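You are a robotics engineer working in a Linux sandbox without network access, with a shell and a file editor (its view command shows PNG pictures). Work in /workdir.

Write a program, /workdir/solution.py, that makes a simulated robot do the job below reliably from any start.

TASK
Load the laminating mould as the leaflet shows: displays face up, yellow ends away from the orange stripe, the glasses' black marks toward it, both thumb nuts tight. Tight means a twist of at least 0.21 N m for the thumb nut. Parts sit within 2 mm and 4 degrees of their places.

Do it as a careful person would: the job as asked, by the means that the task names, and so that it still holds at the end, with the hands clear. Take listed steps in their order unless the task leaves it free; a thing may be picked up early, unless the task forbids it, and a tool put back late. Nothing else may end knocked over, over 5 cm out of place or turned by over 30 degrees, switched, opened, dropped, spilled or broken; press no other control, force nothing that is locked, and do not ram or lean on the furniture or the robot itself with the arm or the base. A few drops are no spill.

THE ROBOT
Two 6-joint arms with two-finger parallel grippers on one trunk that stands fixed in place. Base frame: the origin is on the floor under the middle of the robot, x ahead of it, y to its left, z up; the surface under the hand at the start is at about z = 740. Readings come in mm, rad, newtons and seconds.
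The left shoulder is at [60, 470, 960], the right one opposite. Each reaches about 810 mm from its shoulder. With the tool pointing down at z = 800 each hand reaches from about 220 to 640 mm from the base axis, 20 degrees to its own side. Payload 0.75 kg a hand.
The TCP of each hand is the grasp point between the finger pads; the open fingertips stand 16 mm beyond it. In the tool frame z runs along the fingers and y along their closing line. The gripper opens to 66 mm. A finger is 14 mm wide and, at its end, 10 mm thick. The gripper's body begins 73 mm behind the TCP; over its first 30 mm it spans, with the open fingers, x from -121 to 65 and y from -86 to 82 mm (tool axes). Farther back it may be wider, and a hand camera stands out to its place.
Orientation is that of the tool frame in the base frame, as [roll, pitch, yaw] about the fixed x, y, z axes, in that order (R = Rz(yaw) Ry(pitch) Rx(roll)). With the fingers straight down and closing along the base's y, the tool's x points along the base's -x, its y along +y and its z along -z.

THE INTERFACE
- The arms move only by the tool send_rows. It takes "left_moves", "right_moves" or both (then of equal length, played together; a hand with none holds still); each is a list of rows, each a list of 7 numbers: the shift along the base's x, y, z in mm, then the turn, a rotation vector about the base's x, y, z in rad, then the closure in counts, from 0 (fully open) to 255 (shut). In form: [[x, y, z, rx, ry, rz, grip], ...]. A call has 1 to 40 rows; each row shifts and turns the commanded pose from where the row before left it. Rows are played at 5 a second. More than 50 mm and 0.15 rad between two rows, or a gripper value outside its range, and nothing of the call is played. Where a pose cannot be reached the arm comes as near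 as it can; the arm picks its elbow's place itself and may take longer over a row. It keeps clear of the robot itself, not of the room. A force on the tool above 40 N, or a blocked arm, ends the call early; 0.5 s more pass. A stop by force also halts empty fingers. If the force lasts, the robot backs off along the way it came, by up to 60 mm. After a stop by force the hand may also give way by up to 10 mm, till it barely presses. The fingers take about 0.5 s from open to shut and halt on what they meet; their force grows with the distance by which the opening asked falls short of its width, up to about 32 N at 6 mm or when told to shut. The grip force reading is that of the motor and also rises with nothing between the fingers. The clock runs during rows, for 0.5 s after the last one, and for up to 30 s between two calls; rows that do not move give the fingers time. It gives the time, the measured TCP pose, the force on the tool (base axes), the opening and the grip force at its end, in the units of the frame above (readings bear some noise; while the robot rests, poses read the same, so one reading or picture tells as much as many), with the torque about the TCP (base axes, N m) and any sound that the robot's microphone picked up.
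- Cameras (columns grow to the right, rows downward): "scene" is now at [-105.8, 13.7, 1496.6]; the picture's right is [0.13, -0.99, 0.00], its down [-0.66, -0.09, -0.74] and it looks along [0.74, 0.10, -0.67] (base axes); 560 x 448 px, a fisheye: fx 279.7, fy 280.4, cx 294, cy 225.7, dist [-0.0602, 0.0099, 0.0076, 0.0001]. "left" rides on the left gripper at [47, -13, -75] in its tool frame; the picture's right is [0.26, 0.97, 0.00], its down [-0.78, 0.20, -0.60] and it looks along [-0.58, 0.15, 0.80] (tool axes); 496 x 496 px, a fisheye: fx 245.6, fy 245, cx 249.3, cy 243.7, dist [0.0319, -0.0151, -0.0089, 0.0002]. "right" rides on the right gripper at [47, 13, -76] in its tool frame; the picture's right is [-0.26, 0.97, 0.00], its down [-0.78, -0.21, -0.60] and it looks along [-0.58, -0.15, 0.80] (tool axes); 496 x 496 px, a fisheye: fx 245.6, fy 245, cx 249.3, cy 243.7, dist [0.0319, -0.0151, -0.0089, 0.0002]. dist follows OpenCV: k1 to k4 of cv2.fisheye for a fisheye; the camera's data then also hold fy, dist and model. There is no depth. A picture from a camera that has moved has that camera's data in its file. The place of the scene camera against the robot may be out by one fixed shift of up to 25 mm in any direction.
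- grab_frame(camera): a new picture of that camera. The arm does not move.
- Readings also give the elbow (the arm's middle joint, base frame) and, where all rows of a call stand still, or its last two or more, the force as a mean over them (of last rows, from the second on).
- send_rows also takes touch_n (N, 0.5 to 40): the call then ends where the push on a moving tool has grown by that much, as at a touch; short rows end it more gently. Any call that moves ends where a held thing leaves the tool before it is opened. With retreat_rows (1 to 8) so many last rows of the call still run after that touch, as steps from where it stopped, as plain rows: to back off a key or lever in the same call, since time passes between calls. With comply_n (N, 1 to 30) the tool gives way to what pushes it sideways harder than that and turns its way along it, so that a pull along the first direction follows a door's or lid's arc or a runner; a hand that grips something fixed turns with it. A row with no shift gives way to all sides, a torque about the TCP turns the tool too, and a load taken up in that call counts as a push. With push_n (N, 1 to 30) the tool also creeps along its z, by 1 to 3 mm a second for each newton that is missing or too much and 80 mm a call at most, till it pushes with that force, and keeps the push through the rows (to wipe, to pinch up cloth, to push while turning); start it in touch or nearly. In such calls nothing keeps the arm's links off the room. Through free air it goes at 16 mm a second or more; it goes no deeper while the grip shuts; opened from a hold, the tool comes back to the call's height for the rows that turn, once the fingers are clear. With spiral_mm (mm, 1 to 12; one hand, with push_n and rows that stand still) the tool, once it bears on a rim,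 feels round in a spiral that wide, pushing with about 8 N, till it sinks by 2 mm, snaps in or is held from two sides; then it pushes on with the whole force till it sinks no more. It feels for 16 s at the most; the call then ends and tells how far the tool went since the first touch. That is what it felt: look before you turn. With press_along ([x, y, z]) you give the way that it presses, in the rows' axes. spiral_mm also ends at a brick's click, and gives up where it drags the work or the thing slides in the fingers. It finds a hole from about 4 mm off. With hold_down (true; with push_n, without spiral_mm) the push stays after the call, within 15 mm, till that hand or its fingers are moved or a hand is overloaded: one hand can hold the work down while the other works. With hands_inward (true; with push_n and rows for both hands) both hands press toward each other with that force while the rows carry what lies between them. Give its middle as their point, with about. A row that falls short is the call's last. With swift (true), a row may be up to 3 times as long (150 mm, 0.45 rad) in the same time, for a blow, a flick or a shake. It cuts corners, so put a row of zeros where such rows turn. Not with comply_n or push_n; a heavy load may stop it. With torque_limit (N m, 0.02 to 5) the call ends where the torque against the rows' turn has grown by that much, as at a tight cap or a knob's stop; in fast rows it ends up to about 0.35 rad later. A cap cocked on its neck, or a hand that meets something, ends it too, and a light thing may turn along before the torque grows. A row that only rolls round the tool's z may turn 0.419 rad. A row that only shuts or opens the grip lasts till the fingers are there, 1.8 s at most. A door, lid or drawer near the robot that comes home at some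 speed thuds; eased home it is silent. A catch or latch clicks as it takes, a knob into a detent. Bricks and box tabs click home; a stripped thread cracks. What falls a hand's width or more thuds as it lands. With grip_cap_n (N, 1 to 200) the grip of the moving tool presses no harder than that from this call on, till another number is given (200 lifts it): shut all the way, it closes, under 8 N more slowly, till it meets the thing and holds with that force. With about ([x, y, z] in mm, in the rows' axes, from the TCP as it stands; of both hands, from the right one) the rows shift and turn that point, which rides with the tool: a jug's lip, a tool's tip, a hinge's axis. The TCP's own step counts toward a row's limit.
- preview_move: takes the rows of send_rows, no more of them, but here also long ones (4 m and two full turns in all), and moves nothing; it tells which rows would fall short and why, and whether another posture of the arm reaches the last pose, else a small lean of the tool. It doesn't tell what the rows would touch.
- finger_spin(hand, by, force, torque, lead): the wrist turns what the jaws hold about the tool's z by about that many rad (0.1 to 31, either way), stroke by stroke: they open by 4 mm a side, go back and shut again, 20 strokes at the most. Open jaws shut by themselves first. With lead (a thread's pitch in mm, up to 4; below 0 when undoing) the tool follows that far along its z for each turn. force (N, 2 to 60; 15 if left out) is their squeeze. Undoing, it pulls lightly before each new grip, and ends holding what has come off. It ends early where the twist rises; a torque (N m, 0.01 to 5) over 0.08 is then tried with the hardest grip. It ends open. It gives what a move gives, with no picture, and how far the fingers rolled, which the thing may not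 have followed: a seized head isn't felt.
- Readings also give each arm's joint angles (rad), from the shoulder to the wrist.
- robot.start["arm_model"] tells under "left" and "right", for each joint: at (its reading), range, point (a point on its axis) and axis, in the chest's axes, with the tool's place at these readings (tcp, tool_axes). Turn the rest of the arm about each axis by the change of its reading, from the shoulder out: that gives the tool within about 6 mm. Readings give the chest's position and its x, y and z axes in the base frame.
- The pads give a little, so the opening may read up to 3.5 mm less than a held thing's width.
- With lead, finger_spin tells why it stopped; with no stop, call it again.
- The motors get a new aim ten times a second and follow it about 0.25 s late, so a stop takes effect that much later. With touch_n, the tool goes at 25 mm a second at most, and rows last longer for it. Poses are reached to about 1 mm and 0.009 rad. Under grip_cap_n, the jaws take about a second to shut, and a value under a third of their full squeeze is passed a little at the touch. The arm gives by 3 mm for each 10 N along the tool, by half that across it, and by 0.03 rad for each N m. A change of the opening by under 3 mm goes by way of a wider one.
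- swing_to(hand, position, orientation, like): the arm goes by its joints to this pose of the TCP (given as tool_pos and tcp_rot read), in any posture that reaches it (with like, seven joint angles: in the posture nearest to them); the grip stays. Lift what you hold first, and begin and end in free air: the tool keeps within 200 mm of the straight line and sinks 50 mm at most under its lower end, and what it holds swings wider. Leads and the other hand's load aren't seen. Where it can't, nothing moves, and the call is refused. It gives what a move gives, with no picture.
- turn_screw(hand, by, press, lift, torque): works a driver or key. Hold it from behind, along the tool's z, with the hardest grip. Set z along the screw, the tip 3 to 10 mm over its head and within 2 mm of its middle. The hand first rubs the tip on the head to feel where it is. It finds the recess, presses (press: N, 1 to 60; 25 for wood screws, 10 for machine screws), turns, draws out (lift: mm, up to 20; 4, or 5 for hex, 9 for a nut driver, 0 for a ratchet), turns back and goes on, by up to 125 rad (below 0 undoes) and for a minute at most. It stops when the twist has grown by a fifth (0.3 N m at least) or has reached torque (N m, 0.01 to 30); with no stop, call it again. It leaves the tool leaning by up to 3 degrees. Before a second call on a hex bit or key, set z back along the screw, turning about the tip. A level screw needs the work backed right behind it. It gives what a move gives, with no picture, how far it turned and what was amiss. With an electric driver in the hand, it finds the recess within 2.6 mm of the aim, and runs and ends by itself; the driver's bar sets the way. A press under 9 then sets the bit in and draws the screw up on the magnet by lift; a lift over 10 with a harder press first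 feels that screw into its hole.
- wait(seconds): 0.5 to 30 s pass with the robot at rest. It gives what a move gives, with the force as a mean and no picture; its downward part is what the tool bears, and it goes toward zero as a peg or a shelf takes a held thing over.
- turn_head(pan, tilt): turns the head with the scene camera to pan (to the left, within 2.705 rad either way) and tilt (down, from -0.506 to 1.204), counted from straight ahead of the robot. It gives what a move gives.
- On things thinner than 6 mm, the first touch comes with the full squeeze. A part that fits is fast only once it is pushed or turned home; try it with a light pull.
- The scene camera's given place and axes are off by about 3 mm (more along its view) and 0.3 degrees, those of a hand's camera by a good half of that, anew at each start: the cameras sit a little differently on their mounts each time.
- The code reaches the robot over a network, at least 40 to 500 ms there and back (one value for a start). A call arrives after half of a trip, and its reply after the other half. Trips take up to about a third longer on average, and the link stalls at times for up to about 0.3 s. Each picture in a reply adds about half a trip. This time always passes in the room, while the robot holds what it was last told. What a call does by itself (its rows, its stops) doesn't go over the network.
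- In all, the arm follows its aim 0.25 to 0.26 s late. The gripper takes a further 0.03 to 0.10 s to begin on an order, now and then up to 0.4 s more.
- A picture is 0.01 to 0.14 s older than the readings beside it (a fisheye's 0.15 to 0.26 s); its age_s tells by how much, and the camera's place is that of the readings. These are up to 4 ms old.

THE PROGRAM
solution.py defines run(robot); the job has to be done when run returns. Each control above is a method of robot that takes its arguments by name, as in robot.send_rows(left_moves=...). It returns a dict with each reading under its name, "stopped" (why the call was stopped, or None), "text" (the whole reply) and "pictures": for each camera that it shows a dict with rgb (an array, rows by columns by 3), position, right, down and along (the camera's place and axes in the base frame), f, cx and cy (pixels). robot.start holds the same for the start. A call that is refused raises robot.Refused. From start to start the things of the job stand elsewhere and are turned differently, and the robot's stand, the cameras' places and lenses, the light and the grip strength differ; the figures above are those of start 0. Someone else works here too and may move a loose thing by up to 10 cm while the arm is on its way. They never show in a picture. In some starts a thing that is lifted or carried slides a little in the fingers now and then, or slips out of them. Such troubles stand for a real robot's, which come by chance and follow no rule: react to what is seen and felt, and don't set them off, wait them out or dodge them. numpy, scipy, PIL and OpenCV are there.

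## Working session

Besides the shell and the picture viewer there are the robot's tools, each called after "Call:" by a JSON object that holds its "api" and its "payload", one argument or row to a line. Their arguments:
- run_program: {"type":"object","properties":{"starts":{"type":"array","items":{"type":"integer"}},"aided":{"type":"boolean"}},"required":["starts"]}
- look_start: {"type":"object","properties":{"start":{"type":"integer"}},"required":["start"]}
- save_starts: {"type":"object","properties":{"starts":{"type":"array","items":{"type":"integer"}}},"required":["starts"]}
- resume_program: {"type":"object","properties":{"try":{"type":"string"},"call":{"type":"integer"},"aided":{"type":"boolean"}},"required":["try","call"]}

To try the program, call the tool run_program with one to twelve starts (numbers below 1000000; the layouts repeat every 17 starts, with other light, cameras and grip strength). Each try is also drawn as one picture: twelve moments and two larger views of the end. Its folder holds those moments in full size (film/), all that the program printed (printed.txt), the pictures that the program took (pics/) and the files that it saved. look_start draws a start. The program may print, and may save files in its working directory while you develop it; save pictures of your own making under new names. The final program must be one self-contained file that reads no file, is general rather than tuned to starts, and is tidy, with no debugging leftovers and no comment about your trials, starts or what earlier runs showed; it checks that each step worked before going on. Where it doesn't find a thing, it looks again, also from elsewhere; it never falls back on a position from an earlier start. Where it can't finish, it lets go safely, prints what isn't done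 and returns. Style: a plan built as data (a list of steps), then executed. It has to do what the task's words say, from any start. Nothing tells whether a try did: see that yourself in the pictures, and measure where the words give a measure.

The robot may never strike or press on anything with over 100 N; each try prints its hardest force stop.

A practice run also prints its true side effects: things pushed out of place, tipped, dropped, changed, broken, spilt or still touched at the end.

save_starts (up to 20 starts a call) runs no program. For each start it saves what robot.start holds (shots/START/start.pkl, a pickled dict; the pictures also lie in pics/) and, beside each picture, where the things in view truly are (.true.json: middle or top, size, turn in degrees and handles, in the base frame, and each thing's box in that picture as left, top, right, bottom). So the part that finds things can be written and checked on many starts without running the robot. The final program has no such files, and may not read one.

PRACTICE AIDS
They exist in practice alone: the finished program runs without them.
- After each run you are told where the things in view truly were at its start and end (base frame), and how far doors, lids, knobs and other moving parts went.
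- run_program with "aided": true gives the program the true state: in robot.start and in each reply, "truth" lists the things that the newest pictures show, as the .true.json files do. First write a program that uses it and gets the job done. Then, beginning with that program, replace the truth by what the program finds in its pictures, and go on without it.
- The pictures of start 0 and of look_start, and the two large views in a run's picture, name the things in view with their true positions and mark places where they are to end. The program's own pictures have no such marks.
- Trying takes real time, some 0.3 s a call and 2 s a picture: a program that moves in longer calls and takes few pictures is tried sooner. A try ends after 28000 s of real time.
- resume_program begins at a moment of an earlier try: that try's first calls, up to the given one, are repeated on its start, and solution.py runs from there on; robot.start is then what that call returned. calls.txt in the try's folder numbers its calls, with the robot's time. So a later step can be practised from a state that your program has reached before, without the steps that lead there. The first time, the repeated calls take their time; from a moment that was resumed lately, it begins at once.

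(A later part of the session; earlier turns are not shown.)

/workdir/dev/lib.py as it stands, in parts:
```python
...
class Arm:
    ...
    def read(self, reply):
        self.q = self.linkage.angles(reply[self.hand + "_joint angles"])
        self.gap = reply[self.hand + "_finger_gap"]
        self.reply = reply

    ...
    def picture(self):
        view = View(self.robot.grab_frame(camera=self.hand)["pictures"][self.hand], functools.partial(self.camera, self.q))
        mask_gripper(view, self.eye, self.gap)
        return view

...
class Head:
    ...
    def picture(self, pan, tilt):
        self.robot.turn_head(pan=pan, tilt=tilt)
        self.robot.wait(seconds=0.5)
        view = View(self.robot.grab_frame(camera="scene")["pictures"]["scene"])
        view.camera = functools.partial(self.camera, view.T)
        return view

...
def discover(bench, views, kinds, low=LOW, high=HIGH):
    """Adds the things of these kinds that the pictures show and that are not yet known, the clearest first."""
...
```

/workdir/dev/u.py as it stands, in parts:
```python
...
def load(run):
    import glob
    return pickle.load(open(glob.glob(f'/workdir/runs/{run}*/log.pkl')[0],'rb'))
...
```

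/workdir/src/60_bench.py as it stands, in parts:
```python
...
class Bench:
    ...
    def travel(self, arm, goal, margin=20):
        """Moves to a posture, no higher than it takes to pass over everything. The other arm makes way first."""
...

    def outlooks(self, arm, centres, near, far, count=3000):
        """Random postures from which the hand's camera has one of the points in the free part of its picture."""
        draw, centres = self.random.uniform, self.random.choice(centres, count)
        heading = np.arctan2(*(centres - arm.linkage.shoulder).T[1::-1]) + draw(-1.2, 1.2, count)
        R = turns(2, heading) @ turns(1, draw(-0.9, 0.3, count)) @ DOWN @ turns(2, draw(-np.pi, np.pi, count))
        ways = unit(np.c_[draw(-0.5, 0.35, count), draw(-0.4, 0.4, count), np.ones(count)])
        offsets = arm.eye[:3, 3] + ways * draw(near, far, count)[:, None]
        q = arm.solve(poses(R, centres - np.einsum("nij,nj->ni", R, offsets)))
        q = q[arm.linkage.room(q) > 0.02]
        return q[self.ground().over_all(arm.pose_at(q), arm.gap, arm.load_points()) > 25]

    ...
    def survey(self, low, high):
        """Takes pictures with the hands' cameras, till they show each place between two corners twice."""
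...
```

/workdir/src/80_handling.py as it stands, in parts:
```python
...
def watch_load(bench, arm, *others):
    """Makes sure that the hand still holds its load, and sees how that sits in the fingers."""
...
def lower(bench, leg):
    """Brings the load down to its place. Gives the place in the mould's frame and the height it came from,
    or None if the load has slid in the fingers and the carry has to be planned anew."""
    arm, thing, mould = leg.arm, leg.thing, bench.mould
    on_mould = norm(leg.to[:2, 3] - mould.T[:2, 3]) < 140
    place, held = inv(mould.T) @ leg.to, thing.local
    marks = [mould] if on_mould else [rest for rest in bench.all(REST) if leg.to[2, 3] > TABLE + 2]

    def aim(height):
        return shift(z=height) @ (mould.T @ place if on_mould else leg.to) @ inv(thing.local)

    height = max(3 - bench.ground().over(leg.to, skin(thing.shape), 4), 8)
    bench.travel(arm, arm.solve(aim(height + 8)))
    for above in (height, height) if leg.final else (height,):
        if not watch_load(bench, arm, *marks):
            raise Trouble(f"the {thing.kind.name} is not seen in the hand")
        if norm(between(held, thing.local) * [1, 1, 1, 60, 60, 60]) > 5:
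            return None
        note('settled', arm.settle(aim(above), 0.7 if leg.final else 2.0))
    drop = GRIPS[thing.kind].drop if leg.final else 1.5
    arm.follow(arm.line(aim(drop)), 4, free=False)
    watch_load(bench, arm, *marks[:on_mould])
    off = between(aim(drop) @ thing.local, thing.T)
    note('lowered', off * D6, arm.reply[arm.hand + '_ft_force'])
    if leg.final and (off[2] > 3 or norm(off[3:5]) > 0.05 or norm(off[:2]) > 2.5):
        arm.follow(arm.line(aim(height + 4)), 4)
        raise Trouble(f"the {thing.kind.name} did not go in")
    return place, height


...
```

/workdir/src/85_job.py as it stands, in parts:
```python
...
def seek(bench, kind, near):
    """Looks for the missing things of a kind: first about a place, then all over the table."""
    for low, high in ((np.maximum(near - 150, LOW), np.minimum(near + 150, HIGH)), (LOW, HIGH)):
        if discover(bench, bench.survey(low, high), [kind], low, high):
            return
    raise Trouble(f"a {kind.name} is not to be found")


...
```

```bash
cd /workdir && cat src/62_guess.py src/65_stock.py src/70_holds.py
```

```text
# ---------------------------------------------------------------- telling from several pictures what lies where

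def lying(kind, mm, degrees):
    """Covariance of a thing that lies at an uncertain place: sheets may lie on others, the rest stands on the table."""
    z, tilt = (6, 5) if kind in SHEETS else (0.2, 0.02)
    return spread([mm, mm, z], [tilt, tilt, degrees])


def askew(kind, A, B):
    """How far (mm) the outline of a thing moves between two poses, whichever way round it lies."""
    d = between(A, B)
    period = kind.turned[1] - kind.turned[0] if kind is not BOARD else 2 * np.pi
    turn = (yaw_of(B) - yaw_of(A) + period / 2) % period - period / 2
    return norm(d[:2]) + abs(turn) * min(kind.shape.radius, 70)


def rivals(kind):
    """The kinds whose edges may be taken for those of this one."""
    return SHEETS if kind in SHEETS else (kind,)


def best_views(views, points):
    worth = np.array([view.worth(points).mean() for view in views])
    return [views[i] for i in np.argsort(-worth)[:4] if worth[i] > 0.3 * worth.max()]


class Guess:
    """A place where a thing may lie, and how well the pictures bear that out."""

    def __init__(self, kind, T, views):
        self.kind, self.T, self.score = kind, T, 0.0
        self.views = best_views(views, apply(T, kind.shape.points[::len(kind.shape.points) // 40]))

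    def weigh(self, bench):
        results = [self.tried(bench, self.T)]
        if self.kind.mark and 0.35 < results[0][0] < 0.7:
            results.append(self.tried(bench, self.T @ HALF_TURN))
        self.score, self.T = max(results, key=lambda result: result[0])

    def tried(self, bench, place):
        kind, cov = self.kind, lying(self.kind, 5, 5)
        found = expected = ends = 0.0
        for view in self.views:
            T = inv(view.camera()[0]) @ place
            noise = sight_noise(T) + spread(0.7, 0.2)
            blockers = bench.blockers(view, T, kind.shape, through=bench.all(*rivals(kind)))
            f = fit(view, kind.shape, T, cov + noise, blockers)
            if f is None:
                continue
            found, expected = found + f.support, expected + f.length
            if f.share > 0.4 and f.support > 40:
                place = place @ nudge(cov @ np.linalg.solve(cov + noise, between(T, f.T)))
                cov = cov - cov @ np.linalg.solve(np.eye(6) + f.info @ (cov + noise), f.info) @ cov
                ends += facing(view, kind, f.T, blockers) if kind.mark else 0
            elif found < 0.3 * expected > 60:
                break
        return found / (expected + 90), place @ HALF_TURN if ends < 0 else place


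def guesses(bench, views, kind, low, high):
    """The likeliest places for things of a kind, weighed."""
    places, found, known = [], [], [thing for thing in bench.things if thing.kind is not REST]
    for score, T in sorted((c for view in views for c in candidates(view, kind, low, high, known)), key=lambda c: -c[0]):
        same = next((place for place in places if askew(kind, place[1], T) < 10), None)
        if same:
            same[0] += 0.3 * max(score - 0.33, 0)
        else:
            places.append([score, T])
    for _, T in sorted(places, key=lambda place: -place[0]):
        if len(found) < 2 * kind.count + 4 + 10 * bool(bench.all(*rivals(kind))) and all(askew(kind, guess.T, T) > (22 if guess.score > 0.5 else 10) for guess in found):
            found.append(Guess(kind, T, views))
            found[-1].weigh(bench)
    return found


def within(sheet, points, margin):
    """Which points lie over or under a sheet, grown by the margin."""
    return (np.abs(apply(inv(sheet.T), points)[:, :2]) < SHEET.max(0) + margin).all(1)


def overlapping(bench, sheet):
    """The other loose sheets that lie on a sheet or under it."""
    others = [other for other in bench.all(*SHEETS) if sheet.kind in SHEETS and other is not sheet and other.carrier is None]
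    return [other for other in others if within(other, apply(sheet.T, sheet.shape.points), -0.5).any()]


def crossing(bench, views, sheet, other):
    """How plainly the edges of a sheet show where they cross another; below 0 if they do not."""
    inside = within(other, apply(sheet.T, sheet.shape.points), -2)
    verdict = 0.0
    for view in best_views(views, apply(sheet.T, sheet.shape.points[inside])) if inside.any() else ():
        T = inv(view.camera()[0]) @ sheet.T
        found = refine(view, sheet.shape, T, T, spread(1.0, 0.3), bench.blockers(view, T, sheet.shape, sheet, [other, *sheet.under]))
        thirds = [b for b in bench.blockers(view, T, sheet.shape, sheet, sheet.under) if norm(b[1] - inv(view.camera()[0]) @ other.T).max() > 1e-6]
        e = Edges(view, sheet.shape, found.T if found else T, thirds)
        if inside[e.index].any():
            contrast = e.find(view, 1.5)[1]
            verdict += ((contrast ** 2 / (contrast ** 2 + 14.0 ** 2) - 0.4) * e.weight)[inside[e.index]].sum()
    return verdict


def stack(bench, views, sheet):
    """Tells for each sheet that overlaps this one which of the two lies on top."""
    for other in overlapping(bench, sheet):
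        points = apply(sheet.T, sheet.shape.points)
        higher = apply(inv(other.T), points[within(other, points, 0)])[:, 2].mean() - (sheet.kind.height + other.kind.height) / 2
        a, b = crossing(bench, views, sheet, other), crossing(bench, views, other, sheet)
        note('stack', sheet.kind.name, sheet.T[:2, 3].round(), other.kind.name, other.T[:2, 3].round(), a, b, higher)
        upper, lower = (sheet, other) if a - b + 4 * higher > 0 else (other, sheet)
        upper.under = [thing for thing in upper.under if thing is not lower]
        lower.under = [thing for thing in lower.under if thing is not upper] + [upper]


def discover(bench, views, kinds, low=LOW, high=HIGH):
    """Adds the things of these kinds that the pictures show and that are not yet known, the clearest first."""
    def wanted(kind):
        return len(bench.all(kind)) < kind.count

    open_guesses = [guess for kind in kinds if wanted(kind) for guess in guesses(bench, views, kind, low, high)]
    added = []
    while open_guesses:
        best = max(open_guesses, key=lambda guess: guess.score)
        note('best', best.kind.name, best.score, best.T[:3, 3], np.array([g.score for g in open_guesses if g.kind is best.kind]))
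        if best.score < (0.57 if best.kind in SHEETS else 0.52 if added else 0.48):
            break
        T = best.T if best.kind in SHEETS else flat(*best.T[:2, 3], TABLE, yaw_of(best.T))
        thing = bench.add(best.kind, T, lying(best.kind, 3, 2))
        thing.under = overlapping(bench, thing)
        for view in best.views:
            bench.sight(view, thing, 0.4)
        stack(bench, views, thing)
        added.append(thing)
        open_guesses = [guess for guess in open_guesses if guess is not best and wanted(guess.kind)]
        for guess in open_guesses:
            if norm(guess.T[:2, 3] - best.T[:2, 3]) < guess.kind.shape.radius + best.kind.shape.radius:
                guess.weigh(bench)
    return added + discover(bench, views, kinds, low, high) if added else []

# ---------------------------------------------------------------- taking stock of the table

def find_mould(bench):
    """Finds the mould with the head's camera, and gives that picture."""
    for arm in bench.arms:
        bench.travel(arm, arm.parked)
    for pan, tilt in ((0, 0.8), (0.35, 0.85), (-0.35, 0.85), (0, 1.05), (0, 0.55)):
        view = bench.head.picture(pan, tilt)
        camera, wide = view.camera()[0], spread([6, 6, 1], [0.2, 0.2, 3])
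        fits = [fit(view, MOULD.shape, inv(camera) @ T, wide) for _, T in candidates(view, MOULD, LOW, HIGH, [])]
        fits = [f for f in fits if f and f.share > 0.47 and f.support > 100]
        if fits:
            T = max(fits, key=lambda f: f.share * f.support ** 0.5).T
            T = camera @ T @ (HALF_TURN if facing(view, MOULD, T) < 0 else np.eye(4))
            bench.mould = bench.mould or bench.add(MOULD, T, spread(1, 1))
            bench.mould.put(flat(*T[:2, 3], TABLE, yaw_of(T)), [20, 20, 0.1], [0.03, 0.03, 2])
            bench.sight(view, bench.mould, 0.45)
            return view
    raise Trouble("the mould is not to be seen")


def calibrate(bench, arm):
    """Shows the mould to a hand's camera from several sides, which tells the errors of the arm."""
    postures, good = [], 0
    while good < 5:
        if len(postures) - good in (3, 6):
            find_mould(bench)
        if len(postures) - good > 8:
            raise Trouble(f"the {arm.hand} hand's camera does not find the mould")
        points = apply(bench.mould.T, lattice((-110, -40, 40, 110), (-75, 0, 75), (DECK,)))
        view = bench.view_of(arm, points, *((170, 290) if good else (260, 330)), postures)
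        postures.append(arm.q)
        good += bench.sight(view, bench.mould)[1]


class TableTop:
    """Where the head's camera shows the table to be bare but for the things of the job."""

    CELL = 4.0

    def __init__(self, view, things):
        plan = view.from_above(LOW, HIGH, TABLE, self.CELL)
        taken = view.shadows([thing for thing in things if thing.kind is not BOARD], LOW, plan.clear.shape, TABLE, self.CELL)
        beside = ~taken & (cv2.dilate(taken.astype(np.uint8), np.ones((15, 15), np.uint8)) > 0)
        colour = np.log(plan.smooth + 8)
        colour -= np.median(colour[beside], 0)
        light = colour.mean(2)
        bare = (norm(colour - light[..., None]) < 0.07) & (np.abs(light) < 0.25) & (plan.clear > 0)
        among = cv2.fillConvexPoly(np.zeros_like(plan.clear), cv2.convexHull(cv2.findNonZero(np.uint8(taken))), 1)
        mask = cv2.morphologyEx(np.uint8(bare | taken), cv2.MORPH_CLOSE, np.ones((2, 2), np.uint8))
        self.mask = cv2.erode(mask, np.ones((5, 5), np.uint8), borderValue=0) & cv2.dilate(among, np.ones((7, 7), np.uint8)) > 0

    def bare(self, points):
        j, i = (np.clip((points[..., k] - LOW[k]) / self.CELL + 0.5, 0, self.mask.shape[1 - k] - 1).astype(int) for k in (0, 1))
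        return self.mask[i, j]


def take_stock(bench):
    """Finds all the things of the job, and learns the arms' errors on the way."""
    overview = find_mould(bench)
    for arm in bench.arms:
        calibrate(bench, arm)
    boards = discover(bench, [overview], [BOARD], *BACK)
    views = bench.survey(LOW, HIGH)
    for board in boards:
        bench.forget(board)
    discover(bench, [overview] + views, [BOARD], *BACK)
    discover(bench, [overview] + views, [PLATE])
    discover(bench, views, SHEETS)
    discover(bench, [overview] + views, [REST, GUIDE, NUT])
    for sheet in sorted(bench.all(*SHEETS), key=lambda sheet: -len(bench.covers(sheet))):
        sheet.loosen([0, 0, 2], [1.5, 1.5, 0])
        bench.lay(sheet)
    bench.top = TableTop(overview, bench.things)

# ---------------------------------------------------------------- ways to hold a thing

@dataclass
class Grip:
    """How a kind of thing is held."""
    width: float            # between the fingers
    force: float            # N
    press: float            # how much deeper than its hold the hand is sent
    release: float          # the opening at which it is let go
    drop: float             # how high over its place in the mould it is let go


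GRIPS = {GUIDE: Grip(14.2, 20, 0, 22, 4), PLATE: Grip(19.4, 40, 0, 34, 3), NUT: Grip(30, 15, 0, 44, 0),
         **{kind: Grip(58, 10, 2.5, OPEN, 1.5) for kind in SHEETS}}
LEANS = (0, -0.15, 0.15, -0.3, 0.3, -0.45, 0.45, -0.6, -0.74, -0.87)


def tool_at(point, spin, lean):
    """The tool's pose with its fingertips' lowest edge at a point. Without spin the fingers close along y;
    they lean about that line, below 0 with the camera's side down."""
    R = turns(2, spin) @ turns(1, lean) @ DOWN
    return pose(R, np.array(point) - R @ [-7 * np.sign(lean), 0, TIP])


class Holds:
    """Poses of the tool in a thing's frame, before and after the jaws have turned the thing straight;
    the opening at which they come down, what they hold between them, and how risky each is."""

    def __init__(self, before, after, gap, width, risk):
        self.before, self.after, self.gap, self.width, self.risk = (np.array(a) for a in (before, after, gap, width, risk))

    def __getitem__(self, i):
        return Holds(self.before[i], self.after[i], self.gap[i], self.width[i], self.risk[i])


@functools.cache
def holds(kind, plain=False):
    """The ways to hold a kind of thing; the plain ones are those for a thing that lies clear of others."""
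    found = []

    def offer(point, spins, gap, risk, skew=0.0, roll=0.0, width=GRIPS[kind].width):
        for spin, lean in itertools.product(spins, LEANS) if risk <= (0 if plain else 3.5) else ():
            after = pose(turns(1, roll), (0, 0, -29 * abs(roll))) @ tool_at(point, spin, lean)
            before = shift(*point) @ flat(0, 0, 0, skew) @ inv(shift(*point)) @ after
            droop = abs(lean) * norm(np.array(point[:2])) / 15 * (kind in SHEETS)
            found.append((before, after, gap, width, risk + 1.6 * lean ** 2 + droop))

    along, across = (0, np.pi), (np.pi / 2, -np.pi / 2)
    if kind in SHEETS:
        for y, skew, roll in itertools.product((0, -10, 10, -20, 20, -32, 32), (0, -0.11, 0.11, -0.22, 0.22), (0, -0.06, 0.06, -0.12, 0.12)):
            offer((0, y, 0), across, OPEN, (y / 25) ** 2 + 40 * skew ** 2 + 80 * roll ** 2, skew, roll)
    elif kind is GUIDE:
        for x, z, gap, skew in itertools.product((0, -9, 9), (8, 12), (34, 24), (0, -0.3, 0.3, -0.6, 0.6)):
            if gap > 30 or not skew:
                offer((x, 0, z), along, gap + 15 * abs(skew), abs(x) / 25 + (z - 8) / 8 + (34 - gap) / 25 + 3 * skew ** 2, skew)
    elif kind is PLATE:
        offer((0, 0, 17), across, 40, 0)
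        offer((0, 0, 19), along, OPEN, 2.0, width=63.6)
    else:
        for gap in (46, 38):
            offer((0, 0, 6), np.arange(12) * np.pi / 6, gap, (46 - gap) / 25)
    return Holds(*zip(*found))


def reach(arm, tools, lift=28):
    """How risky it is to work at each pose of the tool: endless if it, or the place above it, is at the arm's limits."""
    outward = 4 * unit((tools[..., :3, 3] - arm.linkage.shoulder) * [1, 1, 0])
    low, high = (arm.solve(poses(tools[..., :3, :3], tools[..., :3, 3] + outward + [0, 0, up])) for up in (-3, lift))
    room = np.minimum(arm.linkage.room(low), arm.linkage.room(high))
    return np.where((room > 0) & (np.abs(high - low).max(-1) < 0.5), 0.6 * np.exp(-np.maximum(room, 0) / 0.06), np.inf)


class Surroundings:
    """What stands about a thing that is to be taken or put down."""

    def __init__(self, bench, thing, *without):
        others = [other for other in bench.things if other not in (thing, *without) and other.carrier not in bench.arms]
        self.thing, self.ground = thing, Ground(others)
        self.loose = Ground([other for other in others if other.kind not in (REST, MOULD) and other.carrier is None], 0)

    def risk(self, arm, tools, gap, width):
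        """How risky it is for the fingers to come down, or to open, at each pose of the tool."""
        risk = reach(arm, tools)
        gap, width = np.broadcast_to(gap, risk.shape), np.broadcast_to(width, risk.shape)
        for opening, held in set(zip(gap[risk < np.inf], width[risk < np.inf])):
            chosen = (risk < np.inf) & (gap == opening) & (width == held)
            risk[chosen] += self.crowding(tools[chosen], opening, held)
        return risk

    def crowding(self, tools, gap, width):
        kind = self.thing.kind
        tips = np.r_[both_fingers(FINGERTIP, gap), both_fingers(FINGERTIP, width)]
        near, wide = (self.ground.over(tools, tips, grow) for grow in (1, 3))
        hand = self.ground.over_hand(tools, gap) - GRIPS[kind].press
        risk = np.where(hand > 0, 0.5 * np.exp(-np.maximum(hand, 0) / 4), np.inf)
        if kind not in SHEETS:
            return np.where(near > -1, risk + 0.8 * (wide < 0) + 0.8 * (near < 0), np.inf)
        bite = kind.height + np.minimum(self.ground.over(tools, both_fingers(FINGERTIP, width + 1), 1), near + 1.5)
        risk += np.interp(bite, (0, 1, 3), (3, 0.5, 0)) + 1.0 * (kind.height + wide < -1.5)
        return np.where(bite > -0.2, risk + 2.0 * (self.loose.over(tools, tips, 2) < GRIPS[kind].press + 0.5), np.inf)
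```

```bash
cd /workdir && cat src/72_routes.py src/74_shoves.py dev/rec.py dev/build.py dev/e6.py dev/v.py
```

```text
# ---------------------------------------------------------------- routes: which hand, which hold, and which stops on the way

STOP_RISK = 2.0


def free_spots(bench, around, count=350):
    """Poses in which the thing would stand firmly and clear of others: on the table, the sheet rest or the press plate."""
    kind, draw = around.thing.kind, bench.random.uniform
    places = np.c_[draw(LOW, HIGH, (6000, 2)), np.zeros(6000)]
    places = places[bench.top.bare(places) & (around.loose.height(places, 18) == 0)]
    spots, under = poses(turns(2, draw(-np.pi, np.pi, len(places))), places), skin(kind.shape)
    points = np.float32(under @ np.swapaxes(spots[:, :3, :3], 1, 2) + places[:, None])
    spots[:, 2, 3] = z = (around.ground.height(points, 3) - under[:, 2]).max(1)
    touching = around.ground.height(points) - under[:, 2] > z[:, None] - 0.7
    firm = np.ones(len(spots), bool)
    for way in disc(0, 0, 1, 8):
        extent = under[:, :2] @ way
        firm &= np.where(touching, extent, 0).max(1) >= min(11, 0.9 * extent[under[:, 2] == 0].max())
    off_mould = Ground([bench.mould], 0).height(points, 12).max(1) == 0
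    on_plate = (kind is NUT) & (np.abs(z - TABLE - 40) < 5)
    clear = bench.top.bare(points).all(1) & (around.loose.height(points, 18).max(1) == 0) & (off_mould | on_plate)
    return spots[firm & clear][:count]


def spots_across(bench, around):
    """Poses in which a sheet would lie across both bays of the mould, where both hands get at it."""
    offered = lattice((-6, 0, 6), (-0.3, -0.15, 0, 0.15, 0.3), (-np.pi / 2, np.pi / 2))
    return np.array([around.ground.resting(bench.mould.T @ flat(0, y, BED, skew + way), 25) for y, skew, way in offered])


@dataclass
class Leg:
    """One carry: the hand, its hold, and where it puts the thing."""
    risk: float
    thing: Thing
    arm: Arm
    hold: Holds
    to: np.ndarray
    final: bool


class Routes:
    """The ways in which a thing can get to a goal, with up to two stops at which the hold or the hand is changed."""

    def __init__(self, bench, thing, *without):
        self.bench, self.thing, self.kind = bench, thing, thing.kind
        self.around = Surroundings(bench, thing, *without)
        self.plain = holds(self.kind, True)

    def spots(self):
        spots = free_spots(self.bench, self.around)
        return np.r_[spots, spots_across(self.bench, self.around)] if self.kind in SHEETS else spots

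    def at_spots(self):
        return {arm: self.setting(arm, self.spots, self.plain) for arm in self.bench.arms}

    def setting(self, arm, places, held):
        """The risk of putting the thing down, for each place and each hold."""
        gap = np.minimum(GRIPS[self.kind].release - GRIPS[self.kind].width + held.width, OPEN)
        return self.around.risk(arm, places[:, None] @ held.after, gap, held.width)

    def finishing(self, arm, goals, held):
        """The same for the goals, where the hand should be upright: for a nut it has to be."""
        lean = np.arccos(np.clip(-held.after[:, 2, 2], -1, 1))
        risk = self.setting(arm, shift(z=GRIPS[self.kind].drop) @ goals, held) + 2.5 * lean ** 2
        return np.where((lean > 0.12) & (self.kind is NUT), np.inf, risk)

    def remaining(self, goals):
        """For each spot, the risk of getting from it to a goal."""
        left = np.full(len(self.spots), np.inf)
        for _ in range(2):
            ways = []
            for arm, at in self.at_spots.items():
                onward = np.minimum(self.finishing(arm, goals, self.plain).min(0), (at + left[:, None]).min(0, initial=np.inf))
                ways.append((at + self.plain.risk + onward).min(1))
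            left = STOP_RISK + np.minimum(*ways)
        return left

    def takings(self, arm):
        """The better holds in which a hand can take the thing where it lies, each with its whole risk."""
        offered = holds(self.kind)
        risk = offered.risk + self.around.risk(arm, self.thing.T @ offered.before, offered.gap, offered.width)
        risk += self.thing.misses * self.bench.random.uniform(0.5, 1.5, len(risk))
        order = np.argsort(risk)[:np.isfinite(risk).sum()]
        order = order[np.sort(np.unique(offered.after[order, :3, :3].round(3).reshape(len(order), 9), axis=0, return_index=True)[1])]
        found = offered[order]
        found.risk = risk[order]
        return found

    def safest(self, arm, held, places, onward, final):
        risk = held.risk + onward + norm(places[:, None, :2, 3] - self.thing.T[:2, 3]) / 1500
        place, hold = np.unravel_index(risk.argmin(), risk.shape)
        return Leg(risk.min(), self.thing, arm, held[hold], places[place], final)

    def best(self, goals, aside=False):
        """The first leg of the best route, or None. With aside it ends at a stop, wherever the goals are."""
        carrier, legs = self.thing.carrier, []
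        if carrier in self.bench.arms:
            held = inv(self.thing.local)
            choices = {carrier: Holds([held], [held], [OPEN], [carrier.hold.width], [0.0])}
        else:
            choices = {arm: self.takings(arm) for arm in self.bench.arms}
        choices = {arm: held for arm, held in choices.items() if len(held.risk)}
        for arm, held in choices.items() if not aside else ():
            legs.append(self.safest(arm, held, goals, self.finishing(arm, goals, held), True))
        least = min((held.risk.min() for held in choices.values()), default=np.inf)
        if min((leg.risk for leg in legs), default=np.inf) > least + STOP_RISK + 0.5 and len(self.spots):
            left = np.minimum(self.remaining(goals), 50 if aside or carrier in self.bench.arms else np.inf)
            left[aside & (norm(self.spots[:, :2, 3] - self.bench.mould.T[:2, 3]) < 80)] = np.inf
            for arm, held in choices.items():
                legs.append(self.safest(arm, held, self.spots, self.setting(arm, shift(z=2) @ self.spots, held) + left[:, None], False))
        return min((leg for leg in legs if leg.risk < np.inf), key=lambda leg: leg.risk, default=None)

# ---------------------------------------------------------------- drawing a sheet to where it can be taken

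@dataclass
class Shove:
    """Both fingertips press on a sheet and draw it along. The poses are given in the sheet's frame at the start."""
    risk: float
    thing: Thing
    arm: Arm
    gap: float
    tools: np.ndarray
    to: np.ndarray


def slid(T, x, y, yaw):
    return pose(turns(2, yaw) @ T[:3, :3], T[:3, 3] + [x, y, 0])


def sliding(ground, start, move):
    """The poses through which a sheet goes when it is drawn along, or None if it would run into something."""
    steps = int((norm(move[:2]) + 60 * abs(move[2])) / 4) + 1
    path = [start]
    for _ in range(steps):
        T = slid(path[-1], *move / steps)
        rim = apply(T, GLASS.shape.points[~GLASS.shape.marked] * [1, 1, 0])
        before = path[-1][2, 3] - (rim[:, :2] - path[-1][:2, 3]) @ path[-1][:2, 2] / path[-1][2, 2]
        if (ground.height(rim, 1) > np.maximum(rim[:, 2], before) + 1.3).any():
            return None
        path.append(ground.resting(T, 25))


def pressings(around, arm, path):
    """The ways in which a hand can press on a sheet all along its path: (risk, gap, the tool's poses)."""
    for spin in np.arange(24) * np.pi / 12:
        across = (path @ flat(0, 0, 0, spin))[:, :3, 1]
        level = unit(np.cross(across, [0, 0, 1]))
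        frames = poses(np.stack([level, across, np.cross(level, across)], 2), (path @ [0, 0, around.thing.kind.height, 1])[:, :3])
        gap = min(OPEN, 2 * (20 / max(abs(np.sin(spin)), 0.1) - 10))
        for lean in (0.3, -0.3, 0.45, -0.45, -0.6, -0.74, -0.87):
            tools = frames @ tool_at((0, 0, 0), 0, lean)
            risk = reach(arm, tools).max()
            if risk < np.inf and around.ground.over_hand(tools, gap).min() > 5:
                yield risk + lean ** 2 + (OPEN - gap) / 40, gap, tools


def best_shove(bench, sheet):
    """The safest way to draw a sheet to a place where a hand can take it, or None."""
    routes, start = Routes(bench, sheet), sheet.T
    around, plain = routes.around, routes.plain

    def taking(places):
        return np.min([(routes.setting(arm, places, plain) + plain.risk).min(1) for arm in bench.arms], 0)

    moves = bench.random.uniform(-1, 1, (3000, 3)) * [140, 140, 0.9] * bench.random.uniform(0.3, 1, (3000, 1))
    moves = moves[(norm(moves[:, :2]) > 70 * np.abs(moves[:, 2])) & (norm(moves[:, :2]) > 12)]
    moves = moves[np.argsort(norm(moves[:, :2]) + 60 * np.abs(moves[:, 2]))]
    ends = np.array([flat(*start[:2, 3] + move[:2], start[2, 3], yaw_of(start) + move[2]) for move in moves])
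    within_reach = np.min([reach(arm, ends[:, None] @ plain.after).min(1) for arm in bench.arms], 0) < np.inf
    found, rim = [], at_height(SHEET, 0)
    for move, end in zip(moves[within_reach], ends[within_reach]):
        if len(found) < 40 and bench.top.bare(apply(end, rim)).all() and (path := sliding(around.ground, start, move)) is not None:
            risk = np.minimum(taking(path[[-1, len(path) * 3 // 4]]), [np.inf, 6]) @ [0.7, 0.3]
            crossed = (around.loose.height(apply(end, SHEET_FACE), 3) > 0).mean()
            if risk < np.inf:
                found.append((risk + len(path) / 16 + 4 * crossed, path))
    shoves = []
    for risk, path in sorted(found, key=lambda f: f[0])[:5]:
        for arm in bench.arms:
            shoves += [Shove(1.5 + sheet.shoves + risk + more, sheet, arm, gap, inv(start) @ tools, inv(start) @ path[-1])
                       for more, gap, tools in pressings(around, arm, path)]
    return min(shoves, key=lambda shove: shove.risk, default=None)


def next_move(bench, thing, goals, aside=False):
    """What to do next to get a thing to a goal: carry it, draw it along, or carry a neighbour out of the way."""
    leg = Routes(bench, thing).best(goals(thing), aside)
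    if leg and (leg.hold.risk < 3 or thing.carrier in bench.arms):
        return leg
    moves = [(leg.hold.risk, leg)] if leg else []
    if thing.kind in SHEETS and (shove := best_shove(bench, thing)):
        moves.append((shove.risk, shove))
    for other in bench.neighbours(thing):
        if not other.under:
            then = Routes(bench, thing, other).best(goals(thing), aside)
            first = then and then.hold.risk < 3 and Routes(bench, other).best(goals(other), True)
            if first:
                moves.append((then.hold.risk + first.hold.risk + STOP_RISK, first))
    return min(moves, key=lambda move: move[0], default=(0, None))[1]

import pickle as _pickle, time as _time, traceback as _tb
D6=np.array([1,1,1,57.3,57.3,57.3])
def describe(m):
    t=m.thing; s=t.kind.name.split()[-1][:3]+'(%d,%d,%.1f)'%tuple(t.T[:3,3]-[0,0,740])+m.arm.hand[0].upper()+('*' if t.fresh else '')+('H' if t.carrier is m.arm else '')
    if isinstance(m,Shove): d=(t.T@m.to); return s+' SHOVE%.1f[%d,%d,%d]g%d'%(m.risk,*(d[:2,3]-t.T[:2,3]),np.degrees(yaw_of(m.to)),m.gap)
    H=m.hold.after; lean=np.arcsin(H[2,0]); sk=np.degrees(norm(between(m.hold.before,H)[3:])); p=apply(H,[0,0,TIP])
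    return s+' %.1f/%.1f'%(m.hold.risk,m.risk)+(' l%.2f'%lean if abs(lean)>.01 else '')+(' s%d'%sk if sk>1 else '')+(' r%.2f'%H[2,1] if abs(H[2,1])>.01 else '')+' p%d,%d,%d'%tuple(p)+(' >' if not m.final else ' =')+'(%d,%d,%d)'%tuple(m.to[:3,3]-[0,0,740])
class _Rec:
    def __init__(s,robot): s.robot=robot; s.start=robot.start; s.Refused=robot.Refused; s.log=[('start',{},robot.start)]
    def __getattr__(s,name):
        def call(**kw):
            r=getattr(s.robot,name)(**kw); s.log.append((name,kw,r))
            if r.get('stopped') or 'out of reach' in r.get('text','') or 'sound' in r.get('text',''): note('!!',name,r.get('stopped'),[l for l in r['text'].split('\n') if 'reach' in l or 'sound' in l])
            return r
        return call
_run=run
_notes=open('notes.txt','w')
REC=None
def note(*a):
    _notes.write('[%d] '%(len(REC.log)-1)+' '.join(np.array2string(x,precision=2,suppress_small=True,max_line_width=200) if isinstance(x,np.ndarray) else '%.2f'%x if isinstance(x,(float,np.floating)) else str(x) for x in a)+'\n'); _notes.flush()
_sight=Bench.sight
def _sight2(s,view,thing,least=0.5):
    out=_sight(s,view,thing,least); e=REC.log[-1]
    if e[0]=='grab_frame' and view.rgb is np.asarray(e[2]['pictures'][e[1]['camera']]['rgb']):
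        e[2].update(cam=view.camera()[0],things=[(t.kind.name,t.T) for t in s.things if t.kind is not BOARD])
    return out
Bench.sight=_sight2
def run(robot):
    global REC
    REC=_Rec(robot)
    try: _run(REC)
    except Exception: print(_tb.format_exc()[-900:])
    finally: _pickle.dump(REC.log,open('log.pkl','wb')); note('END cpu',_time.process_time())
import glob,sys
parts=[open(f).read() for f in sorted(glob.glob('/workdir/src/[0-8]*.py'))]
open('/workdir/dev/lib.py','w').write(''.join(parts))
if len(sys.argv)>1:
    open('/workdir/solution.py','w').write(''.join(parts)+''.join(open(f).read() for f in sys.argv[1:]))

PLAN=PLAN[4:]; PLAN[0].places=[shift(z=-7)@p for p in PLAN[0].places]
_fs=free_spots
"""v.py run call [call...]: pictures with believed things drawn"""
from ba import *
import sys
KN={k.name:k for k in (MOULD,REST,GUIDE,PLATE,NUT,PAD,DISPLAY,GLASS)}
L=pickle.load(open(f'../runs/{sys.argv[1]}/log.pkl','rb')); ims=[]; lab=[]; a=sys.argv[2:]; raw='raw' in a; big='big' in a
calls=[]
for x in a:
    if '-' in x: lo,hi=map(int,x.split('-')); calls+=[i for i in range(lo,min(hi+1,len(L))) if L[i][0]=='grab_frame']
    elif x.isdigit(): calls.append(int(x))
for i in calls:
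    n,kw,r=L[i]; v=View(r['pictures'][kw['camera']]); s=2 if big else 1
    if 'eye' in r: mask_gripper(v,r['eye'],r['gap'])
    it=[(KN[k].shape,inv(r['cam'])@T) for k,T in r.get('things',[])] if not raw else []
    ims.append(overlay(v,it,s,cols=((255,0,255),(0,255,0),(0,200,255)))[s*40:s*440]); lab.append(i)
sheet(ims,2 if big else 4,'a',labels=lab)
```

```bash
cd /workdir && awk -F'[][]' '$2>62' runs/013_start5/notes.txt | grep -v "best\|stack" | head -30; cat dev/ba.py | head -40; cat dev/u.py; ls runs/013_start5; cat runs/013_start5/printed.txt
```

```text
[66]   fit leaflet share 0.95 sup 355 cost 0.44 [-1.26  0.27 -0.29 -0.39 -0.44 -0.23] 
[66]   fit leaflet share 0.88 sup 382 cost 1.51 [-3.26 -0.15 -1.08  0.01  0.83  0.45] 
[66]   fit leaflet share 0.90 sup 253 cost 1.50 [ 4.42 -0.98  0.15 -0.19 -0.37 -0.12] 
[66]   fit leaflet share 0.97 sup 292 cost 1.02 [ 1.81  1.08  0.82 -0.77 -0.11  0.02] 
[66]   fit leaflet share 0.79 sup 130 cost 1.01 [ 3.   -0.77 -0.63 -0.23 -0.7  -0.32] 
[66]   fit leaflet share 0.94 sup 259 cost 0.06 [ 0.22 -0.35 -0.36  0.12 -0.14 -0.09] 
[66]   fit leaflet share 0.92 sup 259 cost 0.70 [-1.67  2.26 -0.14 -0.31 -0.11  0.14] 
[66]   fit press plate share 0.93 sup 694 cost 10.09 [-0.08  0.   -5.02  0.36 -0.09 -0.1 ] 
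[66]   fit press plate share 0.85 sup 572 cost 14.30 [-0.65 -0.82 -2.58  0.3  -0.13  0.18] 
[66]   fit press plate share 0.82 sup 509 cost 4.34 [ 0.24  1.24 -0.88 -0.13  0.06 -0.01] 
[66]   fit press plate share 0.86 sup 473 cost 2.35 [-0.9   0.28 -0.71 -0.02  0.18  0.  ] 
[66]   fit pad share 0.97 sup 281 cost 0.30 [-0.93 -0.99  1.97  0.   -0.33 -0.07] 
[66]   fit pad share 0.95 sup 293 cost 3.51 [ 0.16  0.31 -1.96  0.1  -0.95 -0.06] 
[66]   fit pad share 0.94 sup 240 cost 26.70 [ 2.37  0.21 -3.71 -0.04  1.54  0.13] 
[66]   fit pad share 0.96 sup 193 cost 14.34 [ 1.29  2.33 -0.68  0.2  -0.02  0.21] 
[66]   fit pad share 0.96 sup 306 cost 0.09 [-0.48  0.57 -0.84 -0.46  0.28  0.03] 
[66]   fit pad share 0.97 sup 269 cost 7.20 [ 1.44 -0.31  0.47  0.24  1.19 -0.12] 
[66]   fit pad share 0.91 sup 260 cost 14.15 [-0.59  0.1  -1.69 -0.16 -1.47  0.14] 
[66]   fit pad share 0.94 sup 192 cost 20.39 [ 0.15 -2.97  0.28  0.74  0.11  0.01] 
[66]   fit display share 0.83 sup 386 cost 0.14 [ 0.85 -0.65 -0.66  0.29 -0.44  0.09] 
[66]   fit display share 0.90 sup 340 cost 3.15 [-1.17  0.38 -0.05 -0.21  0.16 -0.14] 
[66]   fit display share 0.83 sup 296 cost 4.68 [-1.28 -0.74 -1.39  0.08  0.25 -0.07] 
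[66]   fit display share 0.82 sup 237 cost 14.63 [-0.    2.57  1.39 -0.28  0.23 -0.02] 
[66]   fit glass share 0.90 sup 447 cost 0.09 [ 0.61 -0.14  0.79  0.32  0.77 -0.08] 
[66]   fit glass share 0.87 sup 286 cost 3.52 [-1.2  -0.14 -0.54 -0.31 -0.81  0.05] 
[66]   fit glass share 0.91 sup 249 cost 2.85 [-1.16  0.28 -0.12 -0.07 -0.07  0.1 ] 
[66]   fit glass share 0.92 sup 196 cost 1.18 [ 0.81  0.69  0.5  -0.05  0.13  0.02] 
[66]   fit display share 0.84 sup 335 cost 0.32 [ 0.47  1.56 -1.07  0.25  0.51  0.1 ] 
[66]   fit display share 0.88 sup 326 cost 12.95 [-0.61 -2.7  -0.33 -0.28 -0.1  -0.17] 
[66]   fit display share 0.84 sup 304 cost 14.72 [ 1.23 -1.76  0.17  0.04 -0.31  0.05] 
from u import *
from lib import *
def darkmask(v):
    d=(cv2.GaussianBlur(v.rgb,(0,0),1.5).max(2)<105).astype(np.uint8)
    d=cv2.morphologyEx(d,cv2.MORPH_OPEN,np.ones((7,7),np.uint8))
    n,lab=cv2.connectedComponents(d); keep=np.isin(lab,[lab[490,250],lab[2,2],lab[2,-2],lab[-2,2],lab[300,10],lab[350,485]])&(d>0)
    v.clear[cv2.dilate(keep.astype(np.uint8),np.ones((9,9),np.uint8))>0]=0
def match(v,S,T,R,occ=(),minresp=3):
    """T: object in camera"""
    eye=inv(T)[:3,3]; i=S.visible(eye)
    for O,TO in occ:
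        i=i[~O.hides(inv(TO)[:3,3],apply(inv(TO)@T,S.points[i]),0)]
    P=apply(T,S.points[i]); u=v.project(P); t=v.project(P+0.1*S.along[i]@T[:3,:3].T)-u
    ok=v.shows(u)&(norm(t)>0.03); i,u,t=i[ok],u[ok],unit(t[ok])
    if len(i)<3: return i,u,u,np.zeros(len(i))
    n=np.c_[-t[:,1],t[:,0]]
    s=np.arange(-R-0.5,R+0.51,0.25)
    prof=sum(v.sample(u[:,None]+s[None,:,None]*n[:,None]+k*t[:,None]) for k in (-1,0,1))/3
    g=norm(prof[:,4:]-prof[:,:-4])/1.73; s=s[2:-2]
    pk=np.zeros_like(g,bool); pk[:,1:-1]=(g[:,1:-1]>=g[:,:-2])&(g[:,1:-1]>g[:,2:])
    sc=np.where(pk,g*np.exp(-0.5*(s/(0.7*R))**2),0); k=np.clip(sc.argmax(1),1,len(s)-2); r=np.arange(len(i))
    a,b,c=g[r,k-1],g[r,k],g[r,k+1]
    off=s[k]+0.25*np.clip(0.5*(a-c)/np.minimum(a-2*b+c,-1e-6),-1,1)
    w=np.where((sc.max(1)>0)&(b>minresp),b/(b+10),0)
    return i,u+off[:,None]*n,n,w
def bundle(views,Ts,make,par,free,radii,step=2.0,occ=None,fixT=False,priorT=None,verbose=True):
    """make(par)->(solids,marks)"""
    par=dict(par); Ts=[T.copy() for T in Ts]
    for R in radii:
        S=Shape(*make(par),step=step)
        M=[match(v,S,T,R,occ(k,T) if occ else ()) for k,(v,T) in enumerate(zip(views,Ts))]
        for it in range(3):
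            S0=Shape(*make(par),counts=S.counts); dS=[]
            for f in free:
                p=dict(par); p[f]+=0.02; dS.append((Shape(*make(p),counts=S.counts).points-S0.points)/0.02)
            nf=len(free); N=nf+6*len(views); H=np.eye(N)*1e-6; H[:nf,:nf]+=np.eye(nf)*0.5; b=np.zeros(N); rs=[]
            for k,(v,T,(i,tg,n,w)) in enumerate(zip(views,Ts,M)):
                if len(i)<3: rs.append(0); continue
                P=S0.points[i]; u=v.project(apply(T,P)); r=((tg-u)*n).sum(1)
                G=np.stack([((v.project(apply(T,P+0.01*e))-u)*n).sum(1)/0.01 for e in np.eye(3)],1)
import numpy as np, cv2, pickle
np.set_printoptions(precision=3, suppress=True, linewidth=200)
def load(run):
    import glob
    return pickle.load(open(glob.glob(f'/workdir/runs/{run}*/log.pkl')[0],'rb'))
def frames(log):
    out=[]; last=None
    for r in log:
        if 'time' in r: last=r
        for c,p in r['pictures'].items():
            out.append(dict(cam=c,pic=p,read=last,truth=r.get('truth')))
    return out
def sheet(ims,cols,name,scale=1,flip=False,labels=None):
    ims=[np.ascontiguousarray(im[::-1,::-1] if flip else im) for im in ims]
    if scale!=1: ims=[cv2.resize(im,None,fx=scale,fy=scale,interpolation=cv2.INTER_CUBIC if scale>1 else cv2.INTER_AREA) for im in ims]
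    H=max(i.shape[0] for i in ims); W=max(i.shape[1] for i in ims)
    rows=(len(ims)+cols-1)//cols
    o=np.zeros((rows*H,cols*W,3),np.uint8)
    for k,im in enumerate(ims):
        if im.ndim==2: im=np.dstack([im]*3)
        y,x=(k//cols)*H,(k%cols)*W
        o[y:y+im.shape[0],x:x+im.shape[1]]=im
        if labels is not None: cv2.putText(o,str(labels[k]),(x+3,y+16),0,0.55,(255,255,0),1,cv2.LINE_AA)
    cv2.imwrite('/workdir/pics/'+name+'.png',o[:,:,::-1])
calls.txt
film
film.png
log.pkl
notes.txt
pics
printed.txt
solution.py
Stopped: a press plate is not to be found. Not done: set the press plate over the studs; tighten a thumb nut on each stud
```

```bash
cd /workdir && awk -F'[][]' '$2>66' runs/013_start5/notes.txt | grep -v "best\|stack" | head -14; echo; awk -F'[][]' '$2>66' runs/013_start1/notes.txt | grep -v "best\|stack" | head -40; sed -n 66,90p runs/013_start5/calls.txt | cut -c1-200
```

```text
[68]   fit press plate share 0.90 sup 923 cost 3.09 [-0.25 -0.13 -1.    0.11  0.17 -0.1 ] 
[68] MOVE pla(423,164,-0.4)L* 0.6/2.0 l-0.60 p0,-5,20 =(370,-107,24)
[71]   fit press plate share 0.86 sup 848 cost 7.23 [-1.35 -0.4  -0.51 -0.09  0.22 -0.3 ] 
[75] settled 1.11
[76] down [-0.35 -0.48 -0.28  0.04  0.05 -0.66] [-0.8, 2.0, 0.2]
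[77] closed 20.00 33.00 [-0.28 -0.04 -0.28 -0.08  0.07 -0.48]
[80] TROUBLE the press plate is not where it should be
[82]   fit mould share 0.69 sup 678 cost 6.17 [-0.37 -0.64  2.46 -0.12 -0.25 -0.07] 
[84]   fit mould share 0.77 sup 841 cost 5.74 [-2.11 -0.03  3.02  0.03 -0.23 -0.04] 
[86]   fit mould share 0.72 sup 862 cost 5.14 [-1.31  0.25  1.92 -0.12 -0.31  0.12] 
[92]   fit mould share 0.75 sup 1253 cost 4.11 [-0.    0.8   2.56  0.05 -0.07 -0.11] 
[96]   fit mould share 0.71 sup 331 cost 6.40 [-4.17  0.01  2.43  0.12 -0.13  0.06] 
[100]   fit mould share 0.70 sup 327 cost 6.96 [-3.3   1.34  1.61 -0.08 -0.3   0.11] 
[102]   fit mould share 0.76 sup 1034 cost 2.63 [-1.22 -0.1   2.07 -0.05 -0.06  0.  ] 

[67]   fit press plate share 0.95 sup 1013 cost 8.79 [-0.48 -0.15 -1.93  0.23  0.12 -0.  ] 
[67] MOVE pla(383,404,-0.5)L* 0.0/0.2 p0,0,17 =(376,135,24)
[70]   fit press plate share 0.93 sup 1123 cost 8.93 [-0.5  -0.19 -1.7   0.14  0.07 -0.09] 
[74] settled 2.22
[75] down [-1.92 -0.87 -0.29  0.11 -0.13  0.09] [-0.3, -0.8, -0.4]
[76] closed 19.80 25.90 [-1.8  -0.6  -0.29  0.16 -0.05 -0.03]
[78]   fit press plate share 0.88 sup 892 cost 1.44 [ 0.08  1.87 -1.7   0.07 -0.06  0.08] 
[78] in hand 19.80 [ 0.08  1.86 -1.63  0.07 -0.06  0.08] 0.00
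[78] MOVE pla(383,404,30.6)LH 0.0/0.2 p0,-1,18 =(376,135,24)
[81]   fit press plate share 0.86 sup 873 cost 0.08 [-0.17  0.04 -0.05 -0.04 -0.05 -0.02] 
[81]   fit mould share 0.56 sup 403 cost 2.85 [ 0.35  0.66  1.39  0.11 -0.1  -0.06] 
[84] settled 1.52
[85]   fit press plate share 0.84 sup 852 cost 0.01 [-0.01  0.02 -0.06  0.05  0.01 -0.  ] 
[85]   fit mould share 0.57 sup 407 cost 0.57 [ 0.26  0.36  0.55  0.04 -0.07  0.02] 
[88] settled 0.70
[89] END cpu 32.15
66 164.9 s grab_frame
67 197.2 s send_rows
68 197.2 s grab_frame
69 199.4 s send_rows
70 200.6 s send_rows
71 200.7 s grab_frame
72 202.4 s send_rows
73 203.6 s send_rows
74 204.7 s send_rows
75 205.9 s send_rows
76 207.9 s send_rows
77 209.9 s send_rows
78 212.3 s send_rows
79 214.1 s send_rows
80 216.1 s send_rows
81 221.0 s send_rows
82 221.0 s grab_frame
83 227.4 s send_rows
84 227.5 s grab_frame
85 232.0 s send_rows
86 232.0 s grab_frame
87 236.4 s send_rows
88 236.5 s grab_frame
89 239.0 s send_rows
90 239.1 s grab_frame
```

```bash
cd /workdir/dev && python -c "
import pickle
L=pickle.load(open('../runs/013_start5/log.pkl','rb'))
for i in range(75,81):
    n,kw,r=L[i]; print(i,n,{k:(len(v) if isinstance(v,list) else v) for k,v in kw.items()}, r.get('left_finger_gap'), r.get('left_grip_force'), r.get('left_ft_force'), r.get('left_tool_pos'), r.get('stopped'))
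print(L[78][2]['text'][:900])
print(L[78][1])
"
```

```text
75 send_rows {'left_moves': 3} 39.8 0.1 [0.2, -0.8, -0.2] [424.1, 174.0, 798.6] None
76 send_rows {'left_moves': 7} 39.8 0.1 [-0.8, 2.0, 0.2] [424.5, 174.2, 773.1] None
77 send_rows {'left_moves': 6, 'grip_cap_n': 40} 20.0 33.0 [0.0, 0.9, 1.1] [424.4, 174.3, 773.2] None
78 send_rows {'left_moves': 9} 0.2 25.9 [-0.7, 0.5, -0.8] [422.2, 176.5, 805.9] None
79 send_rows {'left_moves': 4} 66.2 0.0 [0.0, 0.3, -0.5] [423.5, 174.6, 808.1] None
80 send_rows {'left_moves': 7} 66.2 0.0 [-1.6, 1.4, -0.5] [423.3, 175.7, 837.2] None
time: 212.3
left_tool_pos: [422.2, 176.5, 805.9]
left_tcp_rot: [-3.129, 0.582, -3.132]
left_ft_force: [-0.7, 0.5, -0.8]
left_moment: [0.02, -0.02, 0.03]
left_finger_gap: 0.2
left_grip_force: 25.9
left_joint angles: [0.857, 0.473, 0.0, 1.955, -0.99, 0.515, 1.695]
left_elbow: [182.6, 329.3, 1196.3]
right_tool_pos: [270.3, -600.9, 1016.6]
right_tcp_rot: [3.14, 0.006, 2.64]
right_ft_force: [0.0, 1.3, 0.4]
right_moment: [0.01, 0.03, 0.03]
right_finger_gap: 65.9
right_grip_force: 0.1
right_joint angles: [-0.56, -0.36, 0.0, 2.079, 0.0, 1.419, -0.059]
right_elbow: [17.3, -444.6, 1261.1]
left joints allow a turn about the tool's z of: [4.712, -1.396]
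chest position: [-1.0, 0.1, 959.2]
chest axes: [[1.0, 0.0, 0.0], [0.0, 1.0, 0.0], [0.0, 0.0, 1.0]]
head pan, tilt: [0.002, 0.799]
{'left_moves': [[-0.3971834529807552, 0.736044906680462, 10.489262844829568, -0.0030509546631834607, -0.0018565659480536047, 0.0035022662609666623, 255], [-0.21398090430756156, 0.08319926628695384, 5.987496009700521, -0.00020616593767682544, 0.0008611742464113785, -0.00024166131180705015, 255], [-0.2151417848610322, 0.0781484637442702, 5.988365349579453, -0.0002263195061951457, 0.0008600657271371089, -0.00026776162630711504, 255], [1.2904762794030376, -1.6498644815402486, 7.62904686885679, -0.004662304136292864, -0.0030337342791854622, -0.0002698758702134073, 255], [-0.22153220939446783, 0.0823445774921936, 6.0138293808856815, -0.00025200837299744474, 0.000828161605168621, -0.00030936287976001406, 255], [-0.16771521640959008, 0.06068386073985721, 4.640148218149989, -0.00020081391358753284, 0.0006223072807093103, -0.00024789447424594825, 255], [-0.025357720009367313, 0.007870974059983382, 0.5850164583475816, -3.115584632149701e-05, 9.214724446109996e-05, -4.033863792322675e-05, 255], [0.0, 0.0, 0.0, 0.0, 0.0, 0.0, 255], [-0.9871439249513969, 0.8432146974212458, -5.725751579134226, 0.005509266029758846, 0.007338554409464911, 0.0015704301363571134, 255]]}
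```

```bash
cd /workdir && python - <<'E'
import re
p='src/80_handling.py'; s=open(p).read()
s=s.replace("watch_load(bench, arm, *marks[:on_mould])","watch_load(bench, arm, *marks if on_mould else ())")
open(p,'w').write(s)
p='src/85_job.py'; s=open(p).read()
s=s.replace("""        if discover(bench, bench.survey(low, high), [kind], low, high):
""","""        views = bench.survey(low, high) + [bench.overview(0, 0.8)] * kind.big
        if discover(bench, views, [kind], low, high):
""")
s=s.replace("views = bench.survey(low, high) + [bench.overview(0, 0.8)] * kind.big","views = bench.survey(low, high) + ([bench.overview(0, 0.8)] if kind.big else [])")
open(p,'w').write(s)
p='src/60_bench.py'; s=open(p).read()
s=s.replace("""    def outlooks(self""","""    def overview(self, pan, tilt):
        \"\"\"A picture of the head's camera, with the arms out of its way.\"\"\"
        for arm in self.arms:
            if np.abs(arm.q - arm.parked).max() > 0.1:
                self.travel(arm, arm.parked)
        return self.head.picture(pan, tilt)

    def outlooks(self""")
open(p,'w').write(s)
p='src/65_stock.py'; s=open(p).read()
s=s.replace("""    for arm in bench.arms:
        bench.travel(arm, arm.parked)
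    for pan""","    for pan").replace("view = bench.head.picture(pan, tilt)","view = bench.overview(pan, tilt)")
open(p,'w').write(s)
E
python dev/build.py dev/e6.py dev/rec.py
```

```text
(no output)
```

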